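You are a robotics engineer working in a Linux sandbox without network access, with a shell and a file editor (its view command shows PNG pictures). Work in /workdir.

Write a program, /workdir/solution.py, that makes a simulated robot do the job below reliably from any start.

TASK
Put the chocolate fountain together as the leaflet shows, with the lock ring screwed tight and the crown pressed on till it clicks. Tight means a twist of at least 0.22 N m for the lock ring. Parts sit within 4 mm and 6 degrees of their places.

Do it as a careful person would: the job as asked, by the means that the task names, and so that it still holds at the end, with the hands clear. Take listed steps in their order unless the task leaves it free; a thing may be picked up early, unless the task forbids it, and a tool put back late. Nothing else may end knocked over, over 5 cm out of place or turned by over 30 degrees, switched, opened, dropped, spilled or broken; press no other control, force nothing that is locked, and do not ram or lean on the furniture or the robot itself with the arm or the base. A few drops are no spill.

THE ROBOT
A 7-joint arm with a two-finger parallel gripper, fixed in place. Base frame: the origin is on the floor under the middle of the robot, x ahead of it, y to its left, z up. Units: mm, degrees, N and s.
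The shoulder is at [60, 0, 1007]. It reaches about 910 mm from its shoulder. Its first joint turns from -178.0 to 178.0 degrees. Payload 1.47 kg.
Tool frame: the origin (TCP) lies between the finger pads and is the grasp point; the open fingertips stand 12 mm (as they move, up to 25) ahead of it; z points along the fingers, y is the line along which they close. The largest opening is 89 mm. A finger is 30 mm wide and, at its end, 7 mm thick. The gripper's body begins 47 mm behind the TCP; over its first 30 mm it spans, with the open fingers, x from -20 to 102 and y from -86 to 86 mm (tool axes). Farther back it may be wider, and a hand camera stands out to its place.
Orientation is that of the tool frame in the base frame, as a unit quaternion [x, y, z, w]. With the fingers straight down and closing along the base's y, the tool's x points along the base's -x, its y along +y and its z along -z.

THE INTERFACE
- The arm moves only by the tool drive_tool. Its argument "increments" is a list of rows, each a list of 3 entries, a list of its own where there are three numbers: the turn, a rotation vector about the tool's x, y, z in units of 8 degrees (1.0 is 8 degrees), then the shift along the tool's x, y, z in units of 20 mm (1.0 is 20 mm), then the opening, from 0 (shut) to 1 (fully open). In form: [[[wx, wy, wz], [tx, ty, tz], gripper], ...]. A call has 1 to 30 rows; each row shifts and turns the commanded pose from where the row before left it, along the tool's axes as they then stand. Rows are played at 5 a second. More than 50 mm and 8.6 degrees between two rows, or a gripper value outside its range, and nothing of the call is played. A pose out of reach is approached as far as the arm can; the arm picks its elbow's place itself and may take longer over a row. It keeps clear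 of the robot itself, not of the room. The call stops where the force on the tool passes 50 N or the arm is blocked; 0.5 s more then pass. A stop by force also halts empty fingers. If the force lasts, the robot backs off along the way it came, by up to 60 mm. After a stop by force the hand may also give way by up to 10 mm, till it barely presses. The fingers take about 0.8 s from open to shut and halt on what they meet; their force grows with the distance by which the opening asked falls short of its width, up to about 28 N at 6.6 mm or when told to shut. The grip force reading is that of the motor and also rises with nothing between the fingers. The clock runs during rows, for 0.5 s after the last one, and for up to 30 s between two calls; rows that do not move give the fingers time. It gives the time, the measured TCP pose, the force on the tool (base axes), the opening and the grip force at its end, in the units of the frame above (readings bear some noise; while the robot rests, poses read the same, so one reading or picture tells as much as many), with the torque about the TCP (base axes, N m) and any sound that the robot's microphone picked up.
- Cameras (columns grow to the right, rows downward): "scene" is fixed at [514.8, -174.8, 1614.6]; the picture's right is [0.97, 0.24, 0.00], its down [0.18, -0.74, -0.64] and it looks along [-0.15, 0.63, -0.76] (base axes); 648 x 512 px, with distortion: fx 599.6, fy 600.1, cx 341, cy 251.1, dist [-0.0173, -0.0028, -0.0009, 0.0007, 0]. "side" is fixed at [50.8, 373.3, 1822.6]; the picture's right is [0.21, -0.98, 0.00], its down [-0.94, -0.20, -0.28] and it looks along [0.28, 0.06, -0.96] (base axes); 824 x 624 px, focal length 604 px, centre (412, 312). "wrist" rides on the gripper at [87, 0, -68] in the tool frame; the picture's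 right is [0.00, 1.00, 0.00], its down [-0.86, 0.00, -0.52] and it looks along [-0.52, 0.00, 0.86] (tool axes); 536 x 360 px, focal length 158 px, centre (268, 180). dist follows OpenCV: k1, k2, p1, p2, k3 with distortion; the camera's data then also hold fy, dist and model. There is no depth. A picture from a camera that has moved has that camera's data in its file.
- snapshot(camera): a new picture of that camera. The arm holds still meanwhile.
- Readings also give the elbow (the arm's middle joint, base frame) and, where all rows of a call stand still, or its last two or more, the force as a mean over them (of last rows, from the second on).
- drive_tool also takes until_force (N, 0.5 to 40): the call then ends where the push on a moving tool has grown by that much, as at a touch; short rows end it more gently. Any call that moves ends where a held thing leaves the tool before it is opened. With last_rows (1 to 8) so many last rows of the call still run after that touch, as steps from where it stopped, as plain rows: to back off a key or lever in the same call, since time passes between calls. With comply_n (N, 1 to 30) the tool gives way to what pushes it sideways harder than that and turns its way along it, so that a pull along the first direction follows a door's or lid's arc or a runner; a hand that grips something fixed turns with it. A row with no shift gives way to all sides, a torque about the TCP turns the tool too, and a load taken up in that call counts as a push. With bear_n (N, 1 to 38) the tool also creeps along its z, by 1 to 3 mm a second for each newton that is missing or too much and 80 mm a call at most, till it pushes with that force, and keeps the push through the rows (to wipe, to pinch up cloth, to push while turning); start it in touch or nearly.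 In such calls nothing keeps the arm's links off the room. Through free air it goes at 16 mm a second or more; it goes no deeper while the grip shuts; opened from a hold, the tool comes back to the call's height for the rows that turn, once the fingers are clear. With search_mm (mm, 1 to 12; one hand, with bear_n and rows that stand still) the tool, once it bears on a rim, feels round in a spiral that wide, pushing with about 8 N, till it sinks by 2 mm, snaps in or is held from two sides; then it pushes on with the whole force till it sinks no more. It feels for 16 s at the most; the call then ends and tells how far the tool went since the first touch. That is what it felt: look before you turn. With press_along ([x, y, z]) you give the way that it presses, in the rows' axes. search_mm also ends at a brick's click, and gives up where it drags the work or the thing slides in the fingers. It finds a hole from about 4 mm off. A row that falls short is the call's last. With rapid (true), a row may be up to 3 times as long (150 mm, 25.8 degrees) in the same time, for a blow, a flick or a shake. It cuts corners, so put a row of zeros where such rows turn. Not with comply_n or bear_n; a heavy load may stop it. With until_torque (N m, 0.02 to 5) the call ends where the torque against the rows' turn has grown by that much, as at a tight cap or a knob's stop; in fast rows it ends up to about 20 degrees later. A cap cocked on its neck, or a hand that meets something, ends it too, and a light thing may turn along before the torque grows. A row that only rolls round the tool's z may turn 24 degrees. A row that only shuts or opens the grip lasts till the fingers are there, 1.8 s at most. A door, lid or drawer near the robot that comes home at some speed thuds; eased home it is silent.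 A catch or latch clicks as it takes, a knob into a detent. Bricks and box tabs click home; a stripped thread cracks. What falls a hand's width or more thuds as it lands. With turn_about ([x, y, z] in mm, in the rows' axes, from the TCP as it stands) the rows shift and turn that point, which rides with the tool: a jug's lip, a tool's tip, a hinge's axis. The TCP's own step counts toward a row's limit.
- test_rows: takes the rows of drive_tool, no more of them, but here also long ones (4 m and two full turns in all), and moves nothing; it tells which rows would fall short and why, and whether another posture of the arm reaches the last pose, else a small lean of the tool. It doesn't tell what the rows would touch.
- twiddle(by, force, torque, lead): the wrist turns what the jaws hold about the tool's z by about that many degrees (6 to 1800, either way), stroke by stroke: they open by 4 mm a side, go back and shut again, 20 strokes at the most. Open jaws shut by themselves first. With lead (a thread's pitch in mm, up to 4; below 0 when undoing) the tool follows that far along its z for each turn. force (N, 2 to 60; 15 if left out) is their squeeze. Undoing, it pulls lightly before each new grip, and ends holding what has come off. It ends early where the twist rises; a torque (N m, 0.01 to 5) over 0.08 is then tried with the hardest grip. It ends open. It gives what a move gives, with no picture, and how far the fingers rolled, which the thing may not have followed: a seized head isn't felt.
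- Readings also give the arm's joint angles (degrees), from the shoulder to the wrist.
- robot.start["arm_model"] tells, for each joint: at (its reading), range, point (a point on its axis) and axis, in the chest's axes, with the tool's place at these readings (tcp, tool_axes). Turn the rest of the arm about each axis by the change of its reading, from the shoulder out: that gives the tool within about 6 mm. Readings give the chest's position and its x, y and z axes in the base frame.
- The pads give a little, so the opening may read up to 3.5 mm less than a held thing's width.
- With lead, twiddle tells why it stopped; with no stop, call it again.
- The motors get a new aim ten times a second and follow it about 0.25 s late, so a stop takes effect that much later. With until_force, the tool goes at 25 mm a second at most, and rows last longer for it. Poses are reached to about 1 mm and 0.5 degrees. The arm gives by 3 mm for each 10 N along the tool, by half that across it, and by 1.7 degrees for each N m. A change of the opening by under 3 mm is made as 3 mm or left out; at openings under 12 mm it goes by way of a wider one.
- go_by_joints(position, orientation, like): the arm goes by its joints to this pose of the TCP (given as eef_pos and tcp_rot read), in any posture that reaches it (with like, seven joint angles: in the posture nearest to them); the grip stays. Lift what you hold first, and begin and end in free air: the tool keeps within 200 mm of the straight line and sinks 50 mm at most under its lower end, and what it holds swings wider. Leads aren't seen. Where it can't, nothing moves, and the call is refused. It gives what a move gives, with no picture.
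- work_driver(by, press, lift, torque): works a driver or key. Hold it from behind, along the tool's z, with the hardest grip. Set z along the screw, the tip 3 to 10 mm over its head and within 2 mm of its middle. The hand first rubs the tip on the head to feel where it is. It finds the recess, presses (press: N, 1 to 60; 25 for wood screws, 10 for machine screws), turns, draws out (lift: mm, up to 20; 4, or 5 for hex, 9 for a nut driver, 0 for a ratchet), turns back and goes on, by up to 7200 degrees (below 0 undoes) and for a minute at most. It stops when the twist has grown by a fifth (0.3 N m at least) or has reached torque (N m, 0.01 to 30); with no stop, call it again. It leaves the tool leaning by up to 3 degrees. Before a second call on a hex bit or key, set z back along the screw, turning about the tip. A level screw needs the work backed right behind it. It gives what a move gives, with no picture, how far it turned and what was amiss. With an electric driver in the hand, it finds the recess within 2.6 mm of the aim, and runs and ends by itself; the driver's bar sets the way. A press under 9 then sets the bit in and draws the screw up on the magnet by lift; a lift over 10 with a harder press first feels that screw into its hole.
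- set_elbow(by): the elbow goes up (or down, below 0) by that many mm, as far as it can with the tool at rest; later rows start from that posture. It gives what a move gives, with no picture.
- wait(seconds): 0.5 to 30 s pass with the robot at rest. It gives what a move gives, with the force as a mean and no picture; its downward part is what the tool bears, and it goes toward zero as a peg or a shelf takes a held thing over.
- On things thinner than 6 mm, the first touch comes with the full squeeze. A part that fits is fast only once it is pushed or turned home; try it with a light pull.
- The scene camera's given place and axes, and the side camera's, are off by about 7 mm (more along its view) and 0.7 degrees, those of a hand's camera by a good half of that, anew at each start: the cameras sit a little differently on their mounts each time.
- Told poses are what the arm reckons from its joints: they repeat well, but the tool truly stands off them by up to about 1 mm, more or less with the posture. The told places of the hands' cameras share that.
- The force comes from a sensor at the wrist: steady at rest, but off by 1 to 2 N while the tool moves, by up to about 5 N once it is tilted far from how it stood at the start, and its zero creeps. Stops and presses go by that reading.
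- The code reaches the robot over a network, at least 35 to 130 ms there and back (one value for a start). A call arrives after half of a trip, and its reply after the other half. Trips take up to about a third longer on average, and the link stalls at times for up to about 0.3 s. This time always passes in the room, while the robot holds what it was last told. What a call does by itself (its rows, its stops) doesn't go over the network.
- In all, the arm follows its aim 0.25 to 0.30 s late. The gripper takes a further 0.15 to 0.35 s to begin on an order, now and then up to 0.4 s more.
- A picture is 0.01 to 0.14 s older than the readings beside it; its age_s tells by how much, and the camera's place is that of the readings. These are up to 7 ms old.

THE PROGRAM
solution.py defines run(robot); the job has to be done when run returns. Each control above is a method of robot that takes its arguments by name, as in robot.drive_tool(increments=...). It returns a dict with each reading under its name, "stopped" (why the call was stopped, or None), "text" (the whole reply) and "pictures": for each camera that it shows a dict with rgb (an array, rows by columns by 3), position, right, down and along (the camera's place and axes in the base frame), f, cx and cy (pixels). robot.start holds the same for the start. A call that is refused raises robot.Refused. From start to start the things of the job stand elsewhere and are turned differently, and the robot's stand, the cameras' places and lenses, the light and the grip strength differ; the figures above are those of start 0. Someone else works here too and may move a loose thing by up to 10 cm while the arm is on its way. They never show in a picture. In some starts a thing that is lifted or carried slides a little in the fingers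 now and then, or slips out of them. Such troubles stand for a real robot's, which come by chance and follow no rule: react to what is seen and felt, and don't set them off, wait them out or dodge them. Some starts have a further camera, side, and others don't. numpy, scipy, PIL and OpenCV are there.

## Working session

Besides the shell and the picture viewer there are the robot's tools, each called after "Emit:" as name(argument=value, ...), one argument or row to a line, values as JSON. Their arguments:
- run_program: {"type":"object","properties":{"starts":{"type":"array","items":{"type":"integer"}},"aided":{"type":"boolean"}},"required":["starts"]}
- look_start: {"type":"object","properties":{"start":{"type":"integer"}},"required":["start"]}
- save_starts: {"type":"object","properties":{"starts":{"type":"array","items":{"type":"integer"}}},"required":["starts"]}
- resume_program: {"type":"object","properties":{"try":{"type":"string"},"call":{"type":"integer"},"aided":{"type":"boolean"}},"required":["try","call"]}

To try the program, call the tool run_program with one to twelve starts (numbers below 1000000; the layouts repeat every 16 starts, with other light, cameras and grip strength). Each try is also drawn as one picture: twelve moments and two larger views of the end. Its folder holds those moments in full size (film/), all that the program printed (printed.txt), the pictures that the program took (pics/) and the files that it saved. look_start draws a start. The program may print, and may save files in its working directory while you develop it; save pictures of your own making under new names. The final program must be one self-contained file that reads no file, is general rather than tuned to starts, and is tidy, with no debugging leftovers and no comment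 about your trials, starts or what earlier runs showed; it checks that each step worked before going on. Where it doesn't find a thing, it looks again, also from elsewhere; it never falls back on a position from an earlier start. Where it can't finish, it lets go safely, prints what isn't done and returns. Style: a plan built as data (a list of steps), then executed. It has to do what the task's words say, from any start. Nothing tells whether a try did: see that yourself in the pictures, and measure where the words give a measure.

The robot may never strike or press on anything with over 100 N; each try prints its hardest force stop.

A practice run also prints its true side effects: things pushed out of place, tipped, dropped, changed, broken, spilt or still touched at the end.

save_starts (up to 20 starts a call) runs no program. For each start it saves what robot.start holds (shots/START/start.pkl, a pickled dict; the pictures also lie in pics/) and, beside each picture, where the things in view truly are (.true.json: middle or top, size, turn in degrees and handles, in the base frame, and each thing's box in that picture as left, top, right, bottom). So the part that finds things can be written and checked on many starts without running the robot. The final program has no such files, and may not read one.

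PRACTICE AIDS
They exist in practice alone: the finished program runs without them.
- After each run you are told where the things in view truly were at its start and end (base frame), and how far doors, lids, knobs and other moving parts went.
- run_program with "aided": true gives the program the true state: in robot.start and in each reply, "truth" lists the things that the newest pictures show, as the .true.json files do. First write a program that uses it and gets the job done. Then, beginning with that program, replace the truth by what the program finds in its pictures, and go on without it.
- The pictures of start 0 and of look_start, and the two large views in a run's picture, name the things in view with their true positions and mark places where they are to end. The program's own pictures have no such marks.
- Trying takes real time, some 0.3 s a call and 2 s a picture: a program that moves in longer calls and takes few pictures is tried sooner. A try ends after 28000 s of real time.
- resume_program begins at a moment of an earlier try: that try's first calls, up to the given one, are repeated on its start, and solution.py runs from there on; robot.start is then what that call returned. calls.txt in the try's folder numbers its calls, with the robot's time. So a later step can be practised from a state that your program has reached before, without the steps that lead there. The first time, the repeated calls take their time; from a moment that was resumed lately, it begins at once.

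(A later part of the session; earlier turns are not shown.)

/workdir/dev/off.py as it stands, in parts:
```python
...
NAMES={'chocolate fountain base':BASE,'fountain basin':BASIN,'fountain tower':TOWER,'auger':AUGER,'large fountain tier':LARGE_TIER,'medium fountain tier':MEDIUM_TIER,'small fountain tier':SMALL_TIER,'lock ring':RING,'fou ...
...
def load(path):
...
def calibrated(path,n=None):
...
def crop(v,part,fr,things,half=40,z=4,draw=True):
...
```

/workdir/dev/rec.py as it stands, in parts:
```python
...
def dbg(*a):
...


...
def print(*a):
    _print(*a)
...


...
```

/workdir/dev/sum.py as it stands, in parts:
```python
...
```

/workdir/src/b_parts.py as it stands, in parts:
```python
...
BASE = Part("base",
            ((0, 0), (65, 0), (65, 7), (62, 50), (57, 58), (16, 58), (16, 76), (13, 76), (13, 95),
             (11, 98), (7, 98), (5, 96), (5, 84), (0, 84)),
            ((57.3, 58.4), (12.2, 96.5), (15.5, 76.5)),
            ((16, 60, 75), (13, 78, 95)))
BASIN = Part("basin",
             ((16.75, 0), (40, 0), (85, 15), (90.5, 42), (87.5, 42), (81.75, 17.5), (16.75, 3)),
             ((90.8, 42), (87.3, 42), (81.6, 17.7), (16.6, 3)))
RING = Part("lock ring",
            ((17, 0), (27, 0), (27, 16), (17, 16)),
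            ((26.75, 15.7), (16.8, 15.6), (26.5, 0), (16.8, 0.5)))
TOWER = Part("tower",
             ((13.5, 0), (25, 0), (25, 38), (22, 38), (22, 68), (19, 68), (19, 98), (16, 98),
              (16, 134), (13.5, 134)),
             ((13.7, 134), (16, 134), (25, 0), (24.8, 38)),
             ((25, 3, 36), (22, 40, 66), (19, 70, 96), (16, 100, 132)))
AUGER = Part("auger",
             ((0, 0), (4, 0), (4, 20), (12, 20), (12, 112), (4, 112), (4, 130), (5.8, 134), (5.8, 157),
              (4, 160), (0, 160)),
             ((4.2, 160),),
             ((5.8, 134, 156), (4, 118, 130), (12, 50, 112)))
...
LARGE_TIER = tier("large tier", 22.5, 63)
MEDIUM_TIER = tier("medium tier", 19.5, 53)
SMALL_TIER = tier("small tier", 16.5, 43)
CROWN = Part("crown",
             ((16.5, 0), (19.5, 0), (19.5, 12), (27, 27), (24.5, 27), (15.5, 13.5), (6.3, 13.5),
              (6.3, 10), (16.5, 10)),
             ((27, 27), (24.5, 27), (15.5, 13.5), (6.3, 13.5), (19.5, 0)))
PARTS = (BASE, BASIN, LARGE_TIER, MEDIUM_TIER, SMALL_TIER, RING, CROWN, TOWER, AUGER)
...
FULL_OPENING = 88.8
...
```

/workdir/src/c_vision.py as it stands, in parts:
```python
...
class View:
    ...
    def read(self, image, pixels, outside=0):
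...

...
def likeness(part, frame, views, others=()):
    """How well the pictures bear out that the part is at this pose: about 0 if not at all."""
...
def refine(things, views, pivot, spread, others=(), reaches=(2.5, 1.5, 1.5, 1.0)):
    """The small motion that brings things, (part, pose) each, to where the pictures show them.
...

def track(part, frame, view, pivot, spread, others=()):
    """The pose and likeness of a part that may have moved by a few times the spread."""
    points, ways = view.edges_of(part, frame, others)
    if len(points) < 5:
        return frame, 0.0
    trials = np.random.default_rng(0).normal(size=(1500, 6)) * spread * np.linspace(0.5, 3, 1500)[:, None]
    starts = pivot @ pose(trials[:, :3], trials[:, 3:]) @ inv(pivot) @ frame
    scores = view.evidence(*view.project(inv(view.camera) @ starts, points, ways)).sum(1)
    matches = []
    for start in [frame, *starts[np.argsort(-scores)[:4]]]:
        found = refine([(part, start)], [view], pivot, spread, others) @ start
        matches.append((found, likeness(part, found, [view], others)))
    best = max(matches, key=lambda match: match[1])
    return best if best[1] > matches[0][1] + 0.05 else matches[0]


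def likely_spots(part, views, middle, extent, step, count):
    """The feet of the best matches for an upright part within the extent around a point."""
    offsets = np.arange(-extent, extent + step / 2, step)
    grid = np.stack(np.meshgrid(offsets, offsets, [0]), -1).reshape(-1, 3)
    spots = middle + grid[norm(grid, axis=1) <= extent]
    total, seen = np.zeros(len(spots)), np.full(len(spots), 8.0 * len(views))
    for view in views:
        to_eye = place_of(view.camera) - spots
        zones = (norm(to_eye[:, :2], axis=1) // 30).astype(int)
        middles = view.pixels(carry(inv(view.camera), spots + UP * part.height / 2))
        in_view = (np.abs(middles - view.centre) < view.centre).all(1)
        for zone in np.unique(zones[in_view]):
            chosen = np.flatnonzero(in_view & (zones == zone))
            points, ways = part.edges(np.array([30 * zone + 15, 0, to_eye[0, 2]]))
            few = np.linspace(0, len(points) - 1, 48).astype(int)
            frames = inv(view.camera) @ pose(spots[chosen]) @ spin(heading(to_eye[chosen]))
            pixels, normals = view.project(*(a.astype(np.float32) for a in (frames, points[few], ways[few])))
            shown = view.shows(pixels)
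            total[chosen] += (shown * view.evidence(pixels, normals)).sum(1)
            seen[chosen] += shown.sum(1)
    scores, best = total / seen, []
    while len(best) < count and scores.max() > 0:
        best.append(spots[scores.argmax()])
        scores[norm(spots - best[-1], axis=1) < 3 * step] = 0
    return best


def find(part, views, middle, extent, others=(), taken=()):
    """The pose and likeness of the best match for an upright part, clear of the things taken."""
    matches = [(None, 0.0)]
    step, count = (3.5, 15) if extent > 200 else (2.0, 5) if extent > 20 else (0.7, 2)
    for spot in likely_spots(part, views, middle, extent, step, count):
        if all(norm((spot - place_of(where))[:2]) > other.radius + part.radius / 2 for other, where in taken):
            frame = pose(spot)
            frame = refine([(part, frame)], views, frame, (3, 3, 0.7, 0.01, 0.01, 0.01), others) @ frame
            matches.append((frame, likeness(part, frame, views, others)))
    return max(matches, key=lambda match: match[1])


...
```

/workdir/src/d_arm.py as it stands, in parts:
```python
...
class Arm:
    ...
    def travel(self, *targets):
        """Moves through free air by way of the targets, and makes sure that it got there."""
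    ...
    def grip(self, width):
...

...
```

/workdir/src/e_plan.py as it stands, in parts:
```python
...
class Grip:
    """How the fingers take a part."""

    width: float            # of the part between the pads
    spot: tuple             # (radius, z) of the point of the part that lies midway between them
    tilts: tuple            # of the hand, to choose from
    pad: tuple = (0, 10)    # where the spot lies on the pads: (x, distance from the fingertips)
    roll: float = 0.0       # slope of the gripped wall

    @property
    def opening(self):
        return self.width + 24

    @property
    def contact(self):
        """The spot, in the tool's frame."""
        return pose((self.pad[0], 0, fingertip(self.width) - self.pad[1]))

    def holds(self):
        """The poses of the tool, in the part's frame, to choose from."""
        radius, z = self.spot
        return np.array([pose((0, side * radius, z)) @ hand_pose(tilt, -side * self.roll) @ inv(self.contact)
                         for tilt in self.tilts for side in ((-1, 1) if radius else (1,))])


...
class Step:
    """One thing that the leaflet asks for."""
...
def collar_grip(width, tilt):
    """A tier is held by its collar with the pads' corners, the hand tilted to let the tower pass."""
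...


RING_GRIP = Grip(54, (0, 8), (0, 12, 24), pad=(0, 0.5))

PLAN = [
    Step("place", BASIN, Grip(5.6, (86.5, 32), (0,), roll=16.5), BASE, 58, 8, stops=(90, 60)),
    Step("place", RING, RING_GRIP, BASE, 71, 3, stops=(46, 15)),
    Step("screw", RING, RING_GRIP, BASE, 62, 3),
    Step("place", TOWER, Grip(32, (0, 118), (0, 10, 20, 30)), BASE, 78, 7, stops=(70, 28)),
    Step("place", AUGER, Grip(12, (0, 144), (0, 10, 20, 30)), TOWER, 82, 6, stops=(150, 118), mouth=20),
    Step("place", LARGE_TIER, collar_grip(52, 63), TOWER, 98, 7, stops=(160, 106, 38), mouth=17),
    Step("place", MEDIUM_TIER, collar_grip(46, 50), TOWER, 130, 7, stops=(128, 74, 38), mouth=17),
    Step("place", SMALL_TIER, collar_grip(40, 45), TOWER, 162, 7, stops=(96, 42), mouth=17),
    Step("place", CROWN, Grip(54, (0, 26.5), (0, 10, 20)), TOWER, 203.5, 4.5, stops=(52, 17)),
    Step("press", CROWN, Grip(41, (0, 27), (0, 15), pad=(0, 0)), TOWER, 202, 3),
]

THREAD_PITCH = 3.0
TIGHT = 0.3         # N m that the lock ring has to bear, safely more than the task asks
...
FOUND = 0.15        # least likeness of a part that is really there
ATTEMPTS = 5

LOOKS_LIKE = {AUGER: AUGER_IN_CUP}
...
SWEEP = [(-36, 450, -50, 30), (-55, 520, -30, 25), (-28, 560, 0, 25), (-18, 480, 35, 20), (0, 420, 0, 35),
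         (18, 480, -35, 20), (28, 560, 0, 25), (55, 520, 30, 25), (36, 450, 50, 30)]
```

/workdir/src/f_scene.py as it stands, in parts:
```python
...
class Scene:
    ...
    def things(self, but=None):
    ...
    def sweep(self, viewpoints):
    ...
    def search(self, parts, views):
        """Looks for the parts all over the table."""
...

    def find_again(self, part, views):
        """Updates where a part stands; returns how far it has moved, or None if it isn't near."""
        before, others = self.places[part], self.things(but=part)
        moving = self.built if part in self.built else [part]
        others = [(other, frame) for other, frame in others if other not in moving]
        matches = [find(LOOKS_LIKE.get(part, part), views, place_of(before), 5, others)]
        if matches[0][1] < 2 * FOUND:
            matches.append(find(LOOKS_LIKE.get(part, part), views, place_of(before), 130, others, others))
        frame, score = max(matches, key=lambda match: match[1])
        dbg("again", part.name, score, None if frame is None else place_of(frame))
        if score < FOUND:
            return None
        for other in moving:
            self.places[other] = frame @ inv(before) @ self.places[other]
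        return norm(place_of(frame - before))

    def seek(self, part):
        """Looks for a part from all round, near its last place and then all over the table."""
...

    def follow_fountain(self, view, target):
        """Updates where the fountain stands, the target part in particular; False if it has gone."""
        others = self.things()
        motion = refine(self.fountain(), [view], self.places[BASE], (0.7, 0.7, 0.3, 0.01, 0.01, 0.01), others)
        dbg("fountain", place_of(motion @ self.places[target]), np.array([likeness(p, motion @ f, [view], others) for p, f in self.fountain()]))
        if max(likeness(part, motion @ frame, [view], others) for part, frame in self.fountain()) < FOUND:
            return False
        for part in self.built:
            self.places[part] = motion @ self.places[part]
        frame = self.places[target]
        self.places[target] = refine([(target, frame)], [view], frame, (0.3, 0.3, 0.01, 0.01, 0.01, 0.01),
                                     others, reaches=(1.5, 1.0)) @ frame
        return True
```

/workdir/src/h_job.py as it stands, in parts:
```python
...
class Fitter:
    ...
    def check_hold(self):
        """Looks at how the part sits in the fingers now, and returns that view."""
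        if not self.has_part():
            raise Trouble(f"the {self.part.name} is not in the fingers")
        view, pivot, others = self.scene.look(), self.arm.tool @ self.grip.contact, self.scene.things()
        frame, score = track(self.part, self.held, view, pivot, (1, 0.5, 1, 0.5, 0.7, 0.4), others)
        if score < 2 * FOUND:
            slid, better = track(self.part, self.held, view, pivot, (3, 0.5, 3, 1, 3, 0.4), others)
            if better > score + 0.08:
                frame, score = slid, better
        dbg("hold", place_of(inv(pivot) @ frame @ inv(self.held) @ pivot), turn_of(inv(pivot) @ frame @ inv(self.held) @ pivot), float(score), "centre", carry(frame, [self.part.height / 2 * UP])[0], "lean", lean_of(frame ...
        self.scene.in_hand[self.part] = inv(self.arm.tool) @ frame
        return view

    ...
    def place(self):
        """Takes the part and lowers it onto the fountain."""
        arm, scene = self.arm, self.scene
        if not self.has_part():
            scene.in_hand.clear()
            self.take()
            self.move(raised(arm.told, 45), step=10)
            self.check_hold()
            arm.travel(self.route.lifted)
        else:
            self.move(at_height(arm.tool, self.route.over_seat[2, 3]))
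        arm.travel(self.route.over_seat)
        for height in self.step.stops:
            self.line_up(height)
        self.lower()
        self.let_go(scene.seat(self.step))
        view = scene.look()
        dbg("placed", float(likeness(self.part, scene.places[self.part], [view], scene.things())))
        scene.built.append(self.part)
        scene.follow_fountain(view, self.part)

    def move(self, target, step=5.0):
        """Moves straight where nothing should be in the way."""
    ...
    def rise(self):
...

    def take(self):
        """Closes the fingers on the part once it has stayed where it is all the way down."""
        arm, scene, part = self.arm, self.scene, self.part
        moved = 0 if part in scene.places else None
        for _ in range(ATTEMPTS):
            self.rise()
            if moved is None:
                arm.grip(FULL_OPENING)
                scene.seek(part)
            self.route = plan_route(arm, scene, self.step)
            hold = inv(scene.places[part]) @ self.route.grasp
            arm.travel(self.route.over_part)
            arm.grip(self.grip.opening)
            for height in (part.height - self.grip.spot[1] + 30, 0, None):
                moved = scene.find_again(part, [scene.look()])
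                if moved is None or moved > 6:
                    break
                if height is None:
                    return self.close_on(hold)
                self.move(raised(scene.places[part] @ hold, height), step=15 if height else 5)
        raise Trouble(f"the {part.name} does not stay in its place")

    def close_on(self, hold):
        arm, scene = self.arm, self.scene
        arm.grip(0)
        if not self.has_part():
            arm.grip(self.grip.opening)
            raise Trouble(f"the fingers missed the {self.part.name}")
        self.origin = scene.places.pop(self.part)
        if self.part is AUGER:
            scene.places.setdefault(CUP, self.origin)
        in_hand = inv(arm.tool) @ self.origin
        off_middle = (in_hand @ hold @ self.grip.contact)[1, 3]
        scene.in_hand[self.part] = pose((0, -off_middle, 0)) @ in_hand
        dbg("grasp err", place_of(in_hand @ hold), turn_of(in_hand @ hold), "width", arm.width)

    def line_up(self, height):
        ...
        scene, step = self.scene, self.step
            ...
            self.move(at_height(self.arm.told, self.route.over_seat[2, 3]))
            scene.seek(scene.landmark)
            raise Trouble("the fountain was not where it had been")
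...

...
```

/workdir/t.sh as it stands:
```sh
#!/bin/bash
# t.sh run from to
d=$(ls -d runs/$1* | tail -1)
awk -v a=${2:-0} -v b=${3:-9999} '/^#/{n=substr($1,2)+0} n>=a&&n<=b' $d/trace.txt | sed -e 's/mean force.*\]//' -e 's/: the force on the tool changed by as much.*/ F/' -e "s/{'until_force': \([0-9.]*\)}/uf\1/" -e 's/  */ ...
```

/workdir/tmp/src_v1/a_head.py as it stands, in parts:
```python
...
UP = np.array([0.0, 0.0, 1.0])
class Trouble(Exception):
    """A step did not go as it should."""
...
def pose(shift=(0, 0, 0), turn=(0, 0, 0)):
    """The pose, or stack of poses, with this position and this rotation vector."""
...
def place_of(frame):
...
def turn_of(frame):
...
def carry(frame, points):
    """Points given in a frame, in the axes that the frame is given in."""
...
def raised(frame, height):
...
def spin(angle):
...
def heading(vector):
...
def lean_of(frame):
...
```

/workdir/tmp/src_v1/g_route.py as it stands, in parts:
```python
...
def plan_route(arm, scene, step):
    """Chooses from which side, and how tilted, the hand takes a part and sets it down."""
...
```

```bash
cd /workdir && cat > dev/holdset.py <<'EOF'
exec(open('/workdir/dev/off.py').read())
import re
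def holdset(runs):
    seqs=[]
    for path in sorted(sum([glob.glob(f'runs/{r}*') for r in runs],[])):
        tr=open(path+'/trace.txt').read()
        L=pickle.load(open(path+'/log.pkl','rb'))
        sc,sh=calibrated(path); d={x['i']:x for x in sh}
        def tool(n):
            while 'eef_pos' not in L[n][2]: n-=1
            r=L[n][2]; return pose(r['eef_pos'],Rotation.from_quat(r['tcp_rot']).as_rotvec(degrees=True))
        places=dict(sc.places); n=0; cur=None
        for line in tr.split('\n'):
            m=re.match(r'#(\d+) (\w+)',line)
            if m:
                n=int(m[1])
                if n in d: places.update(d[n]['truth'])
            m=re.search(r'STEP place the (.*)',line)
            if m: step=[s for s in PLAN if s.part.name==m[1]][0]; part=step.part
            m=re.search(r'again .*\[(.*)\]',line)
            if m: origin=pose(np.array(m[1].split(),float))
            if 'grasp err' in line:
                ih=inv(tool(n))@origin; r,z=step.grip.spot
                c=place_of(inv(ih)@step.grip.contact); spot=np.r_[c[:2]/norm(c[:2])*r,z]
                ih=pose((0,-carry(ih,[spot])[0,1],0))@ih
                cur=dict(path=path,step=step,ih=ih,shots=[]); seqs.append(cur)
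            if '> hold' in line:
                t=[t for t in L[n][2].get('truth',[]) if NAMES.get(t['name']) is part]
                if t and len(cur['shots'])<5: cur['shots'].append((n,d[n]['view'],t[0],[(p,f) for p,f in places.items() if p is not part]))
    return seqs
EOF
cat > dev/bench_hold.py <<'EOF'
exec(open('/workdir/dev/holdset.py').read())
seqs=holdset(['016'])
def track2(part,frame,view,pivot,spread,others,margin=0.05,reaches=(2.0,1.5,1.0)):
    ms=[]
    for drop in (0,3,6,9,12,-3):
        st=raised(frame,-drop)
        f=refine([(part,st)],[view],pivot,spread,others,reaches)@st
        ms.append((f,likeness(part,f,[view],others)))
    b=max(ms,key=lambda m:m[1])
    return b if b[1]>ms[0][1]+margin else ms[0]
def bench(spread,names=None,fake=0,verbose=False,**kw):
    res={}
    for s in seqs:
        step=s['step'];part=step.part
        if names and part.name not in names: continue
        ih=s['ih']
        for k,(n,view,t,others) in enumerate(s['shots']):
            held=view.tool@ih
            if fake and k==1: held=raised(held,fake)
            c=view.tool@step.grip.contact
            pivot=pose(place_of(c))@spin(heading(view.tool[:3,1])+90)
            f,score=track2(part,held,view,pivot,spread,others,**kw)
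            ih=inv(view.tool)@f
            cz={AUGER:80,}.get(part,part.height/2)
            e=carry(f,[cz*UP])[0]-t['centre']
            e=carry(spin(-heading(view.tool[:3,1])-90),[e])[0]
            res.setdefault(part.name,[]).append([*e,lean_of(f)-t['tilt'],score])
            if verbose: print(s['path'][-6:],n,part.name,np.array(res[part.name][-1]))
    print('spread',spread,'fake',fake)
    for k,v in res.items():
        v=np.array(v); print(f'  {k:12s} mean {v.mean(0).round(1)[:4]} sd {v.std(0).round(1)[:4]} max {np.abs(v).max(0).round(1)[:4]} score {v[:,4].min():.2f} {np.median(v[:,4]):.2f}')
if __name__=='__main__':
    bench((0.1,0.1,0.5,0.1,0.1,0.01))
    bench((0.1,0.1,0.5,0.1,0.1,0.01),fake=7)
    bench((0.03,0.03,0.3,0.03,0.03,0.01))
EOF
time python3 dev/bench_hold.py
```

```text
spread (0.1, 0.1, 0.5, 0.1, 0.1, 0.01) fake 0
  basin        mean [-1.2  0.5 -0.4 -0.1] sd [1.  1.9 0.6 0.4] max [2.8 2.8 1.5 0.9] score 0.30 0.41
  lock ring    mean [0.2 0.  0.1 0.1] sd [0.4 0.3 0.7 0.3] max [0.8 0.7 1.3 0.7] score 0.23 0.44
  tower        mean [-0.3 -0.4 -1.5 -0.1] sd [0.8 0.4 1.5 0.6] max [2.7 1.  4.5 1. ] score 0.29 0.42
  auger        mean [ 0.3 -0.2  0.3 -0.1] sd [1.2 0.3 1.6 1.1] max [4.2 1.  4.5 3.8] score 0.06 0.28
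  large tier   mean [-0.1 -0.1  0.3  0.1] sd [0.3 0.3 0.4 0.3] max [0.8 0.7 1.2 0.7] score 0.39 0.51
  medium tier  mean [-0.  -0.2 -0.   0.1] sd [0.4 0.4 0.7 0.3] max [0.7 1.  1.9 0.8] score 0.41 0.55
  small tier   mean [-0.1 -0.2  0.   0.2] sd [0.3 0.4 1.  0.2] max [1.  1.2 3.7 1. ] score 0.31 0.52
  crown        mean [-0.1  0.1 -0.1 -0.2] sd [0.5 0.5 0.9 1.1] max [1.3 1.1 2.6 3.6] score 0.19 0.35
spread (0.1, 0.1, 0.5, 0.1, 0.1, 0.01) fake 7
  basin        mean [-1.2  0.5 -0.3 -0.2] sd [1.  1.9 0.6 0.4] max [2.8 2.8 1.4 1. ] score 0.30 0.42
  lock ring    mean [0.2 0.  0.  0.1] sd [0.4 0.3 0.7 0.3] max [0.9 0.7 1.4 0.7] score 0.23 0.45
  tower        mean [-0.3 -0.4 -1.  -0.1] sd [0.8 0.4 1.3 0.6] max [2.6 1.  3.7 1.1] score 0.28 0.42
  auger        mean [ 0.3 -0.2  0.7 -0.1] sd [1.1 0.3 1.9 1.1] max [4.2 1.  6.5 3.8] score 0.03 0.26
  large tier   mean [-0.2 -0.1  0.4  0.1] sd [0.3 0.3 0.5 0.3] max [1.  0.7 1.7 0.7] score 0.39 0.52
  medium tier  mean [-0.  -0.2  0.1  0.1] sd [0.4 0.4 0.7 0.3] max [0.7 1.  1.9 0.7] score 0.41 0.55
  small tier   mean [-0.1 -0.2  0.6  0.2] sd [0.3 0.4 1.5 0.2] max [1.  1.2 5.5 1. ] score 0.31 0.52
  crown        mean [-0.1  0.1 -0.1 -0.2] sd [0.5 0.5 0.8 1.1] max [1.3 1.1 2.3 3.6] score 0.20 0.35
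spread (0.03, 0.03, 0.3, 0.03, 0.03, 0.01) fake 0
  basin        mean [-1.2  0.5 -0.4 -0. ] sd [1.1 1.9 0.6 0.4] max [2.9 2.9 1.7 0.8] score 0.28 0.38
  lock ring    mean [ 0.1 -0.   0.1  0.1] sd [0.4 0.3 0.7 0.3] max [0.9 0.6 1.4 0.8] score 0.22 0.44
  tower        mean [-0.4 -0.8 -1.5  0.1] sd [0.8 0.3 1.4 0.7] max [2.7 1.3 4.4 1.3] score 0.25 0.38
  auger        mean [ 0.3 -0.2  0.3 -0.1] sd [1.1 0.3 1.5 1.1] max [4.2 1.1 4.2 3.8] score 0.00 0.25
  large tier   mean [-0.3 -0.1  0.4  0.2] sd [0.4 0.3 0.5 0.3] max [0.9 0.7 1.2 0.8] score 0.30 0.50
  medium tier  mean [ 0.  -0.2 -0.1  0.1] sd [0.5 0.4 0.7 0.3] max [1.  0.9 1.8 0.8] score 0.41 0.54
  small tier   mean [-0.2 -0.3 -0.2  0.2] sd [0.4 0.4 0.9 0.3] max [1.1 1.1 3.3 1.1] score 0.29 0.51
  crown        mean [-0.1  0.1 -0.1 -0.2] sd [0.5 0.5 0.9 1.1] max [1.3 1.1 2.6 3.6] score 0.18 0.35
real	0m28.143s
user	0m25.504s
sys	0m2.539s
```

```bash
cd /workdir && cat > tmp/b1.py <<'EOF'
__name__='x'
exec(open('/workdir/dev/bench_hold.py').read())
bench((0.1,0.1,0.5,0.1,0.1,0.1),['basin'])
bench((0.3,0.3,0.5,0.3,0.3,0.3),['basin'])
bench((1,1,1,0.5,0.5,0.5),['basin'],verbose=True,reaches=(4,2.5,1.5,1))
bench((0.2,0.2,0.5,0.2,0.2,0.2))
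EOF
python3 tmp/b1.py
```

```text
spread (0.1, 0.1, 0.5, 0.1, 0.1, 0.1) fake 0
  basin        mean [-1.1  0.5 -0.4 -0.1] sd [0.9 1.9 0.6 0.4] max [2.6 2.8 1.5 0.9] score 0.30 0.41
spread (0.3, 0.3, 0.5, 0.3, 0.3, 0.3) fake 0
  basin        mean [-0.9  0.3 -0.1 -0.2] sd [0.8 1.6 0.6 0.6] max [2.2 2.5 1.3 1.7] score 0.30 0.45
start0 30 basin [-1.05 -1.03  1.34 -0.48  0.33]
start0 34 basin [-1.34 -1.14  0.44  0.55  0.5 ]
start0 37 basin [-0.02 -1.29  0.32 -0.73  0.49]
start0 40 basin [-0.74 -1.74  0.83 -0.72  0.42]
start1 30 basin [-1.1   2.22  0.13  0.94  0.48]
start1 61 basin [ 0.17  0.97  0.49 -0.41  0.48]
start1 65 basin [-0.05 -0.15  0.2   0.26  0.49]
start1 68 basin [ 0.56 -0.78  0.76  0.21  0.5 ]
start1 71 basin [ 0.02 -0.1   0.59  0.34  0.51]
start2 30 basin [-0.08  0.36 -0.33  0.61  0.51]
start2 34 basin [-0.54  0.29 -0.44  0.02  0.51]
start2 37 basin [-0.57  0.61 -0.32 -0.76  0.52]
start2 40 basin [-0.58  0.42 -0.08  0.42  0.48]
start3 30 basin [-0.17  0.2   0.35  0.27  0.42]
start3 34 basin [0.08 0.2  0.04 0.34 0.45]
start3 37 basin [0.8  0.12 0.5  0.19 0.48]
start3 40 basin [ 0.22 -0.44  0.95  0.18  0.47]
start4 30 basin [-1.45 -1.05  0.33  0.85  0.43]
start4 34 basin [-1.58 -1.8  -0.13 -0.61  0.53]
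start4 37 basin [-1.03 -1.31  0.11 -0.72  0.54]
start4 40 basin [ 0.22  0.95  0.18 -0.32  0.54]
start4 43 basin [0.09 1.5  0.16 0.37 0.5 ]
start5 30 basin [-1.15  0.96  0.07  0.82  0.33]
start5 34 basin [-0.4   0.73  0.27 -0.59  0.36]
start5 37 basin [-0.15  1.53  1.53 -0.61  0.35]
start5 40 basin [-0.82  1.08  1.03 -0.74  0.41]
start6 30 basin [-1.19 -1.61 -1.06  0.84  0.43]
start6 34 basin [-1.48 -1.4  -0.66 -0.24  0.43]
start6 37 basin [-0.44 -0.9  -0.46 -0.57  0.46]
start6 40 basin [-0.95 -0.97 -0.1  -0.89  0.47]
start7 30 basin [-1.69  1.57 -0.86  0.69  0.33]
start7 34 basin [-1.5   0.92  0.12 -0.78  0.41]
start7 37 basin [-1.09  1.14  0.01 -0.73  0.42]
start7 40 basin [-0.68  1.76  0.02 -0.73  0.4 ]
spread (1, 1, 1, 0.5, 0.5, 0.5) fake 0
  basin        mean [-0.6  0.1  0.2 -0.1] sd [0.7 1.1 0.6 0.6] max [1.7 2.2 1.5 0.9] score 0.33 0.47
spread (0.2, 0.2, 0.5, 0.2, 0.2, 0.2) fake 0
  basin        mean [-1.   0.4 -0.3 -0.2] sd [0.8 1.7 0.5 0.5] max [2.2 2.6 1.2 1.2] score 0.30 0.43
  lock ring    mean [ 0.2  0.1  0.1 -0. ] sd [0.4 0.4 0.7 0.3] max [0.9 0.8 1.2 0.7] score 0.24 0.44
  tower        mean [-0.3 -0.1 -1.5 -0.2] sd [0.7 0.3 1.5 0.4] max [2.2 0.7 4.7 0.9] score 0.33 0.43
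  auger        mean [ 0.2 -0.1  0.1 -0.1] sd [1.2 0.3 1.8 1.1] max [4.4 0.9 4.5 3.7] score 0.04 0.27
  large tier   mean [-0.1 -0.   0.2  0.1] sd [0.4 0.3 0.4 0.3] max [0.8 0.7 1.1 0.8] score 0.39 0.52
  medium tier  mean [-0.1 -0.2 -0.   0. ] sd [0.3 0.4 0.7 0.3] max [0.7 1.  1.9 0.8] score 0.42 0.55
  small tier   mean [-0.  -0.2  0.2  0.2] sd [0.4 0.4 1.1 0.2] max [0.9 1.2 3.9 0.6] score 0.31 0.53
  crown        mean [-0.1  0.1 -0.1 -0.3] sd [0.5 0.5 1.  1.1] max [1.4 1.1 2.6 3.6] score 0.18 0.36
```

```bash
cd /workdir && for s in 0 1 2 3 4 5 6 7; do grep -m1 -B4 "grasp err" runs/016_start$s/trace.txt | grep -v "snap" | tail -3 | cut -c1-130 | tr '\n' ' '; echo; done; cat > tmp/b1.py <<'EOF'
__name__='x'
exec(open('/workdir/dev/bench_hold.py').read())
ims=[]
for s in seqs:
    if s['step'].part is BASIN and s['path'][-1] in '2467':
        n,view,t,others=s['shots'][1]
        held=view.tool@s['ih']
        pivot=view.tool@s['step'].grip.contact
        f,score=track2(BASIN,held,view,pivot,(1,1,1,0.5,0.5,0.5),others,reaches=(4,2.5,1.5,1))
        print(s['path'],place_of(held),place_of(f),t['centre'],turn_of(inv(pivot)@f@inv(held)@pivot),place_of(inv(pivot)@f@inv(held)@pivot))
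        ims.append(crop(view,BASIN,f,[(BASIN,f)],half=135,z=2))
cv2.imwrite('tmp/a.png',np.vstack([np.hstack(ims[:2]),np.hstack(ims[2:4])]))
EOF
python3 tmp/b1.py
```

```text
   > again basin 0.37810907 [242.9  752.17 760.91] #28 drive n1  t70.1 p[275.7, 667.8, 807.4] F[-0.3, -0.4, -0.1] T[-0.02, -0.03, 0.01] w3.3 g25.6     > grasp err [-0.18 -0.26  0.42] [-0.23 -0.01  0.2 ] width 3.3 
   > again basin 0.47060943 [501.34 374.41 761.47] #28 drive n1  t69.8 p[559.9, 305.8, 807.9] F[-0.2, 0.5, 0.0] T[-0.11, -0.13, -0.01] w4.0 g26.0     > grasp err [-0.24  0.55  0.28] [ 0.1  -0.06 -0.26] width 4.0 
   > again basin 0.46099624 [502.75 408.64 760.97] #28 drive n1  t70.2 p[564.8, 342.2, 807.4] F[-0.3, 0.9, 0.0] T[-0.17, -0.12, 0.02] w5.4 g27.3     > grasp err [-0.35 -0.13  0.47] [ 0.3   0.06 -0.07] width 5.4 
   > again basin 0.4525998 [220.53 552.25 761.57] #28 drive n1  t70.6 p[307.2, 526.9, 807.7] F[-0.1, 0.2, 0.4] T[-0.04, -0.11, -0.01] w5.9 g28.6     > grasp err [0.18 0.37 0.01] [0.08 0.05 0.08] width 5.9 
   > again basin 0.49203914 [239.66 754.84 761.46] #28 drive n1  t69.2 p[234.3, 665.3, 807.8] F[0.1, 0.1, 0.7] T[-0.07, -0.01, -0.01] w3.9 g26.1     > grasp err [-0.15 -1.01  0.04] [-0.16 -0.12 -0.05] width 3.9 
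   > again basin 0.44919732 [236.34 619.01 761.39] #28 drive n1  t70.5 p[305.1, 559.9, 807.4] F[0.0, 0.6, 0.0] T[-0.15, -0.03, 0.03] w4.8 g27.0     > grasp err [-0.23 -0.02  0.  ] [0.19 0.   0.03] width 4.8 
   > again basin 0.4560031 [279.23 639.82 760.72] #28 drive n1  t70.1 p[265.3, 550.6, 806.6] F[-0.5, 0.2, 0.1] T[-0.04, -0.1, -0.06] w3.5 g25.4     > grasp err [-0.03 -0.3  -0.23] [-0.13  0.03 -0.18] width 3.5 
   > again basin 0.3657976 [216.85 553.02 760.74] #28 drive n1  t69.9 p[304.2, 528.9, 806.6] F[-0.3, 0.0, -0.4] T[0.06, -0.07, -0.01] w3.5 g25.8     > grasp err [-0.59 -0.01 -0.16] [ 0.1   0.12 -0.15] width 3.5 
runs/016_start2 [457.5   81.85 902.84] [457.9   80.86 902.39] [459.0, 81.0, 924.0] [-0.12 -0.37 -0.01] [-0.3   0.8   0.05]
runs/016_start4 [444.   514.06 904.38] [442.46 513.86 902.77] [440.0, 513.0, 924.0] [ 0.97  0.37 -0.17] [ 0.71 -0.36  0.03]
runs/016_start6 [464.09 358.86 902.78] [462.94 359.17 902.25] [461.0, 360.0, 924.0] [ 0.93  0.21 -0.11] [ 0.45 -0.09 -0.95]
runs/016_start7 [392.61 262.24 901.96] [393.65 263.11 901.76] [395.0, 265.0, 923.0] [-0.42  0.64 -0.05] [ 0.34  0.62 -0.66]
```

View /workdir/tmp/a.png

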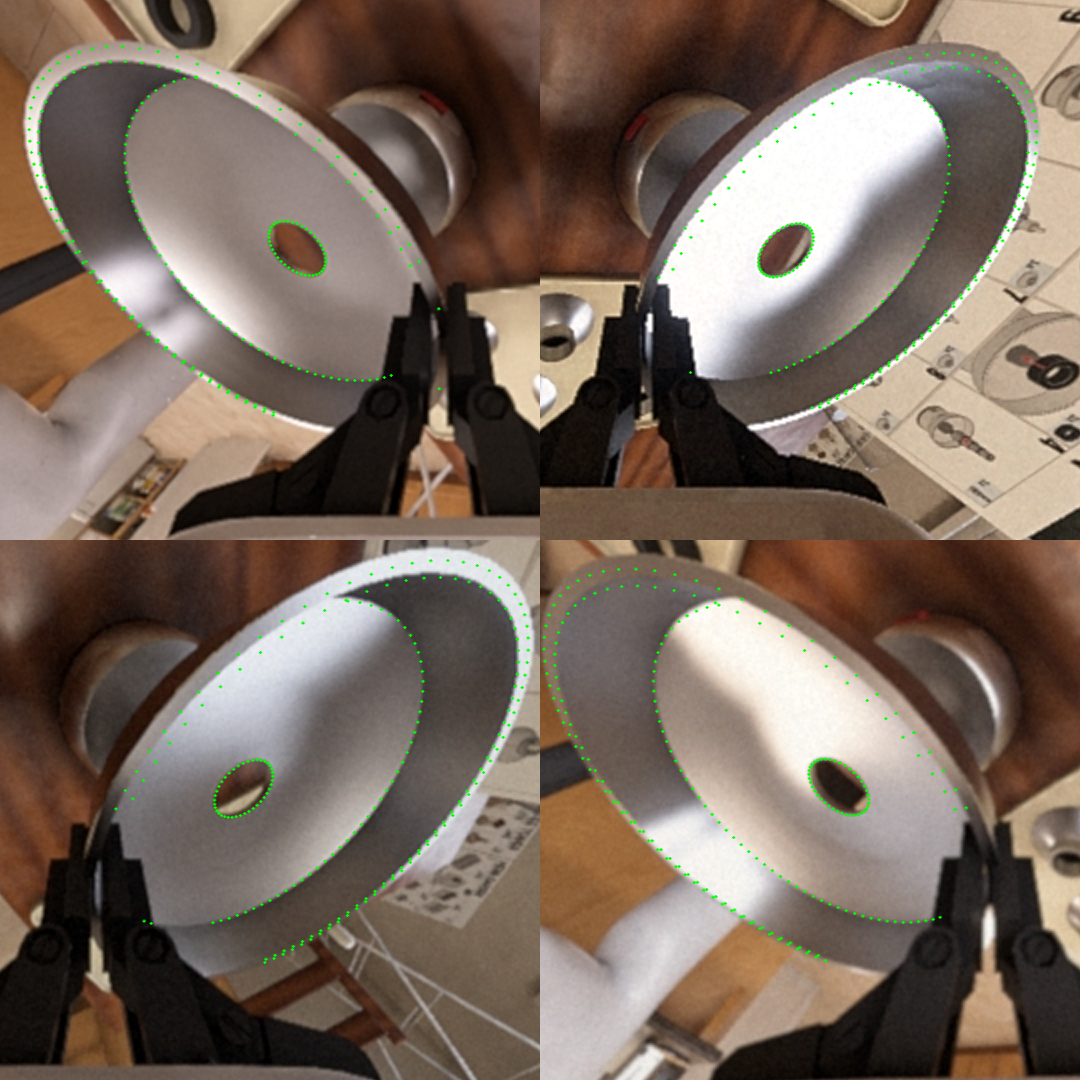

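```bash
cd /workdir && python3 dev/sum.py 016 | cut -c1-330; W=170 ./t.sh 016_start4 33 45;
```

```text
016_start0 |bas@19 2 L53 |loc@43 1 L53 |screw@67 -1 |tow@106 -2 L36 |aug@130 [#150 trouble: the auger does not stay in its place] [#170 trouble: the auger does not stay in its place] [#190 trouble: the auger does not stay in its place] -8 L8 |lar@219 -0 L55 |med@246 -0 L29 |sma@273 5 L30 |cro@297 1 L34 |press@321 1 <snap> -0
016_start1 |bas@19 [#31 trouble: stopped in row 5: the held thing left the tool; the com] 0 L66 |loc@74 1 L51 |screw@98 0 |tow@139 -3 L40 |aug@163 1 L17 |lar@188 -0 L57 |med@215 -0 L23 |sma@242 [#254 trouble: stopped in row 4: the held thing left the tool; the com] 4 L29 |cro@298 0 L39 |press@322 2 2 <snap> -1
016_start2 |bas@19 -0 L54 |loc@43 3 L41 |screw@67 0 |tow@112 -4 L36 |aug@136 -2 L-1 |lar@161 0 L53 |med@188 0 L22 |sma@215 5 L27 |cro@239 1 L26 |press@263 2 3 <snap> 1
016_start3 |bas@19 1 L56 |loc@43 1 L53 |screw@67 0 |tow@106 -3 L34 |aug@130 -2 L36 |lar@155 0 L49 |med@182 0 L25 |sma@209 4 L29 |cro@233 0 L36 |press@257 2 2 <snap> 1
016_start4 |bas@19 18 SEARCH 3 L59 |loc@46 1 L39 |screw@70 -0 |tow@112 -4 L23 |aug@136 [#182 trouble: the auger does not stay in its place] [#200 trouble: stopped in row 7: the force on the tool changed by as m] [#206 trouble: stopped in row 7: the force on the tool changed by as m] [#212 trouble: stopped in row 8: the force on 
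016_start5 |bas@19 1 L48 |loc@43 1 L57 |screw@67 -0 |tow@107 -3 L37 |aug@131 11 SEARCH 11 SEARCH 12 SEARCH 12 SEARCH [#163 trouble: the auger catches 12 mm over its seat] 8 SEARCH 8 SEARCH 8 SEARCH 9 SEARCH [#185 trouble: the auger catches 9 mm over its seat] 5 L27 |lar@200 -0 L47 |med@227 -0 L34 |sma@254 <thud> [#266 trouble: s
016_start6 |bas@19 1 L59 |loc@43 [#76 trouble: the lock ring does not stay in its place] [#110 trouble: the lock ring does not stay in its place] [#141 trouble: the lock ring does not stay in its place] [#175 trouble: the lock ring does not stay in its place] [#206 trouble: the lock ring does not stay in its place] [#207 not don
016_start7 |bas@19 2 L46 |loc@43 -0 L42 |screw@67 0 |tow@111 -0 L34 |aug@135 -7 L18 |lar@160 -0 L49 |med@187 0 L24 |sma@214 6 L15 |cro@238 1 L27 |press@262 3 3 3 <snap> 2
#33 drive n10 uf6 t79.2 p[402.3,432.9,949.2] F[-0.2,-0.1,-1.6] T[-0.14,0.05,-0.01] w3.9 g26.4 
#34 snap {'basin': ([440.0,513.0],902.0,-84.0,1)}
 > hold [0.23 -0.02 -0.3 ] [0.43 -0.18 -0.08] 0.53 centre [442.26 513.88 923.85] lean 0.36
 > fountain [444.05 514.88 754.58] [0.31]
#35 drive n3 uf6 t80.5 p[404.6,434.0,948.2] F[0.0,-0.2,-1.7] T[-0.12,0.06,0.01] w3.9 g26.0 
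#36 drive n8 uf6 t82.6 p[403.9,433.5,918.5] F[-0.3,-0.2,-1.7] T[-0.11,0.02,-0.01] w3.9 g26.1 
#37 snap {'basin': ([442.0,514.0],871.0,-84.0,1)}
 > hold [0.19 -0.03 -0.39] [0.12 -0.02 -0.05] 0.54 centre [443.54 514.69 894.09] lean 0.26
 > fountain [443.85 515.25 754.54] [0.44]
#38 drive n3 uf6 t83.9 p[404.1,433.5,916.8] F[-0.2,-0.1,-1.8] T[-0.13,0.05,-0.01] w3.1 g25.6 
#39 drive n30 uf5 t87.9 p[403.7,433.2,880.9] F[-0.3,-0.2,-1.6] T[-0.13,0.08,0.02] w3.1 g24.9 stopped in row 17 F
#40 snap {'basin': ([444.0,515.0],826.0,-83.0,2)}
 > hold [-2.07 0.02 6.3 ] [-0.46 -0.32 -0.71] 0.5 centre [445.42 515.6 851.26] lean 0.76
 > sunk 17.72
#41 drive n2 {'bear_n': 3,'search_mm': 4} t92.3 p[402.3,432.2,864.8] F[-0.7,-0.5,1.3] T[-0.08,0.11,0.03] w3.1 g25.8 the tool went since the first touch: [-1.3,-1.2,-16.1]
#42 drive n7 uf5 t93.4 p[402.8,432.1,864.7] F[-0.6,-0.5,1.2] T[-0.08,0.06,0.01] w3.1 g26.0 stopped in row 3 F
#43 snap {'basin': ([443.0,515.0],810.0,-83.0,2)}
 > hold [-0.12 0.02 0.27] [-0.39 0.03 0.03] 0.49 centre [444.32 515.12 836.23] lean 1.48
 > sunk 2.69
#44 drive n1 t94.9 p[402.8,432.1,864.7] F[-0.1,-0.1,0.1] T[0.02,-0.02,0.01] w30.0 g0.1 
#45 drive n8 t97.0 p[402.6,432.2,976.0] F[-0.1,0.0,0.0] T[0.0,-0.01,0.0] w30.0 g0.1 
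```

```bash
cd /workdir && cat > dev/bench_again.py <<'EOF'
exec(open('/workdir/dev/off.py').read())
import re
def againset(runs):
    out=[]
    for path in sorted(sum([glob.glob(f'runs/{r}*') for r in runs],[])):
        tr=open(path+'/trace.txt').read()
        sc,sh=calibrated(path); d={x['i']:x for x in sh}
        places=dict(sc.places); n=0; cnt={}
        for line in tr.split('\n'):
            m=re.match(r'#(\d+) (\w+)',line)
            if m:
                n=int(m[1])
                if n in d:
                    for p,f in d[n]['truth'].items():
                        if norm(place_of(f-places[p]))>4: places[p]=f
            m=re.search(r'STEP place the (.*)',line)
            if m: part=[s for s in PLAN if s.part.name==m[1]][0].part
            if ('> again' in line or '> there' in line) and d[n]['w']<85:
                cnt[part]=cnt.get(part,0)+1
                if cnt[part]<=6: out.append((path,n,part,d[n]['view'],places[part],[(p,f) for p,f in places.items() if p is not part]))
    return out
S=againset(sys.argv[1:])
rng=np.random.default_rng(0)
res={}
for path,n,part,view,fr,others in S:
    look=LOOKS_LIKE.get(part,part)
    def go(f):
        g=refine([(look,f)],[view],f,(0.3,0.3,0.05,.01,.01,.01),others)@f
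        return g,likeness(look,g,[view],others)
    g,s=go(fr)
    if view.tool[2,3]<1000 and norm(place_of(view.tool-fr)[:2])>(100 if part is BASIN else 30): continue
    fs=[]
    for dist in (4,7,12,25,50,80):
        a=rng.uniform(0,7); f=pose((dist*np.cos(a),dist*np.sin(a),0))@fr
        h,q=go(f); fs.append(q if norm(place_of(h-g))>2.5 else -1)
    res.setdefault(part.name,[]).append([s,norm(place_of(g-fr)),*fs])
for k,v in res.items():
    v=np.array(v); print(f'{k:12s} n {len(v)} true {np.percentile(v[:,0],[0,5,20,50])} shift {np.percentile(v[:,1],[50,100])} false max {v[:,2:].max(0)}')
EOF
python3 dev/bench_again.py 016 015
```

```text
Traceback (most recent call last):
  File "/workdir/dev/bench_again.py", line 22, in <module>
    S=againset(sys.argv[1:])
  File "/workdir/dev/bench_again.py", line 7, in againset
    sc,sh=calibrated(path); d={x['i']:x for x in sh}
          ~~~~~~~~~~^^^^^^
  File "<string>", line 27, in calibrated
  File "<string>", line 11, in load
KeyError: 'wrist'
```

```bash
cd /workdir && python3 dev/bench_again.py 016
```

```text
basin        n 27 true [0.34 0.36 0.43 0.47] shift [0.43 0.88] false max [0.41 0.35 0.18 0.11 0.01 0.02]
lock ring    n 25 true [0.23 0.29 0.35 0.48] shift [0.29 1.21] false max [ 0.55  0.23  0.15 -0.02  0.02  0.21]
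tower        n 21 true [0.17 0.24 0.27 0.34] shift [0.3  0.95] false max [ 0.28  0.12  0.14  0.05 -0.    0.07]
auger        n 27 true [-0.02  0.06  0.17  0.22] shift [0.23 0.57] false max [ 0.18  0.1   0.13 -0.05  0.04  0.01]
large tier   n 18 true [0.54 0.56 0.58 0.63] shift [0.42 0.7 ] false max [ 0.52  0.33  0.06 -0.04  0.02  0.15]
medium tier  n 18 true [0.53 0.53 0.56 0.63] shift [0.38 0.76] false max [ 0.56  0.27 -0.   -0.08 -0.06 -0.  ]
small tier   n 24 true [0.56 0.57 0.61 0.65] shift [0.36 0.74] false max [ 0.57  0.35  0.   -0.02 -0.05  0.  ]
crown        n 18 true [0.32 0.39 0.41 0.48] shift [0.34 1.01] false max [ 0.42  0.28  0.1  -0.04  0.    0.07]
```

```bash
cd /workdir && cp -r src tmp/src_016 && python3 - <<'EOF'
import re
def sub(path, old, new):
    s=open(path).read(); assert s.count(old)==1,(path,old[:40],s.count(old)); open(path,'w').write(s.replace(old,new))
def between(path, a, b, new):
    s=open(path).read(); i=s.index(a); j=s.index(b,i); open(path,'w').write(s[:i]+new+s[j:])

between('src/c_vision.py','def track(','def likely_spots','''def track(part, frame, view, pivot, play, others):
    """The pose and likeness of a held part, which may have slid down in the fingers."""
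    matches = []
    for drop in (0, 3, 6, 9, 12, -3):
        start = raised(frame, -drop)
        spread = (play, play, 0.5 + play, play, play, play)
        found = refine([(part, start)], [view], pivot, spread, others) @ start
        matches.append((found, likeness(part, found, [view], others)))
    best = max(matches, key=lambda match: match[1])
    return best if best[1] > matches[0][1] + 0.05 else matches[0]


''')
sub('src/c_vision.py','else (0.7, 2)','else (1.0, 2)')
sub('src/e_plan.py','''    roll: float = 0.0       # slope of the gripped wall
''','''    roll: float = 0.0       # slope of the gripped wall
    play: float = 0.12      # how much the part settles in the fingers, in mm and in degrees
''')
between('src/e_plan.py','PLAN = [','THREAD_PITCH','''PLAN = [
    Step("place", BASIN, Grip(5.6, (86.5, 32), (0,), roll=16.5, play=0.6), BASE, 58, 8, stops=(90, 60)),
    Step("place", RING, RING_GRIP, BASE, 71, 3, stops=(46, 15)),
    Step("screw", RING, RING_GRIP, BASE, 62, 3),
    Step("place", TOWER, Grip(32, (0, 118), (0, 10, 20, 30)), BASE, 78, 9, stops=(70, 28)),
    Step("place", AUGER, Grip(12, (0, 144), (0, 10, 20, 30), play=0.05), TOWER, 82, 8, stops=(150, 118), mouth=20),
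    Step("place", LARGE_TIER, collar_grip(52, 63), TOWER, 98, 9, stops=(160, 106, 38), mouth=17),
    Step("place", MEDIUM_TIER, collar_grip(46, 50), TOWER, 130, 9, stops=(128, 74, 38), mouth=17),
    Step("place", SMALL_TIER, collar_grip(40, 45), TOWER, 162, 9, stops=(96, 42), mouth=17),
    Step("place", CROWN, Grip(54, (0, 26.5), (0, 10, 20)), TOWER, 203.5, 4.5, stops=(52, 17)),
    Step("press", CROWN, Grip(41, (0, 27), (0, 15), pad=(0, 0)), TOWER, 202, 3),
]

''')
sub('src/e_plan.py','ATTEMPTS = 5','ATTEMPTS = 7')
between('src/f_scene.py','    def find_again(','    def follow_fountain','''    def still_there(self, part, views):
        """Whether a loose part stands where it stood; if so, its place is made more exact."""
        shape, before, others = LOOKS_LIKE.get(part, part), self.places[part], self.things(but=part)
        frame, score = find(shape, views, place_of(before), 15, others)
        self.places[part] = refine([(shape, before)], views, before, (0.3, 0.3, 0.05, 0.01, 0.01, 0.01),
                                   others) @ before
        dbg("again", part.name, float(score), None if frame is None else norm(place_of(frame - before)), place_of(self.places[part]))
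        return score > 1.3 * FOUND and norm(place_of(frame - before)) < 3

    def look_round(self):
        """Finds the fountain and the loose parts again; returns the parts that have stayed."""
        views = self.sweep(SWEEP)
        self.find_fountain(views)
        loose = [part for part in PARTS if part not in self.built and part not in self.in_hand]
        stayed = [part for part in loose if part in self.places and self.still_there(part, views)]
        gone = [part for part in loose if part not in stayed]
        self.places = {part: frame for part, frame in self.things() if part not in gone}
        self.search(gone, views)
        return stayed

    def find_fountain(self, views):
        landmark = BASIN if BASIN in self.built else BASE
        before = self.places[landmark]
        frame, score = find(landmark, views, place_of(before), 150)
        dbg("landmark", float(score), None if frame is None else place_of(frame))
        if score < FOUND:
            raise Trouble("the fountain is not to be seen")
        for part in self.built:
            self.places[part] = pose(place_of(frame - before) * (1, 1, 0)) @ self.places[part]

''')
between('src/h_job.py','        view, pivot, others = self.scene.look()','        self.scene.in_hand[self.part] = inv','''        view, pivot = self.scene.look(), pose(place_of(self.arm.tool @ self.grip.contact))
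        frame, score = track(self.part, self.held, view, pivot, self.grip.play, self.scene.things())
        dbg("hold", place_of(inv(pivot) @ frame @ inv(self.held) @ pivot), turn_of(inv(pivot) @ frame @ inv(self.held) @ pivot), float(score), "centre", carry(frame, [self.part.height / 2 * UP])[0], "lean", lean_of(frame))
''')
between('src/h_job.py','    def take(self):','    def close_on','''    def take(self):
        """Closes the fingers on the part, if it stays where it is all the way down."""
        arm, scene, part = self.arm, self.scene, self.part
        self.rise()
        sure = part is AUGER
        if self.route or part not in scene.places:
            arm.grip(FULL_OPENING)
            sure |= part in scene.look_round()
        if part not in scene.places:
            raise Trouble(f"the {part.name} is not to be seen")
        self.route = plan_route(arm, scene, self.step)
        hold = inv(scene.places[part]) @ self.route.grasp
        arm.travel(self.route.over_part)
        arm.grip(self.grip.opening)
        for height in (part.height - self.grip.spot[1] + 30, 0, None):
            if not scene.still_there(part, [scene.look()]) and not sure:
                raise Trouble(f"the {part.name} is not where it was")
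            if height is not None:
                self.move(raised(scene.places[part] @ hold, height), step=15 if height else 5)
        self.close_on(hold)

''')
s=open('src/h_job.py').read().replace('scene.seek(scene.landmark)','scene.look_round()')
s=s.replace('''dbg("placed", float(likeness(self.part, scene.places[self.part], [view], scene.things())))''','''dbg("placed", float(find(self.part, [view], place_of(scene.places[self.part]), 4, scene.things())[1]))''')
open('src/h_job.py','w').write(s)
EOF
cat > dev/ed.py <<'EOF'
def sub(path, old, new):
    path='/workdir/src/'+path
    s=open(path).read(); assert s.count(old)==1,(path,old[:40],s.count(old)); open(path,'w').write(s.replace(old,new))
def between(path, a, b, new):
    path='/workdir/src/'+path
    s=open(path).read(); i=s.index(a); j=s.index(b,i) if b else len(s); open(path,'w').write(s[:i]+new+s[j:])
EOF
./build.sh; cat dev/sum.py
```

```text
1193 solution.py
import sys,glob,re
for d in sorted(glob.glob('runs/%s*'%sys.argv[1]),key=lambda d:int(d.split('start')[1])):
    T=open(d+'/trace.txt').read().split('\n'); out=[]; n=0
    for l in T:
        if l.startswith('#'): n=int(l[1:].split()[0])
        if '> STEP' in l: w=l.split(); out.append('|'+(w[4][:3] if w[2]=='place' else w[2])+'@%d'%n)
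        elif '> sunk' in l or '> screwed' in l or '> pressed' in l: out.append('%.0f'%float(l.split()[2]))
        elif '> placed' in l: out.append('L%.0f'%(100*float(l.split()[2])))
        elif 'search_mm' in l: out.append('SEARCH')
        elif l.startswith('PRINT') and ('trouble' in l or 'not done' in l or 'Trace' in l): out.append('[#%d %s]'%(n,l[6:70]))
        if 'heard' in l: out.append('<%s>'%l.split('heard:')[1].split('|')[0].strip())
    print(d[5:],' '.join(out))
```

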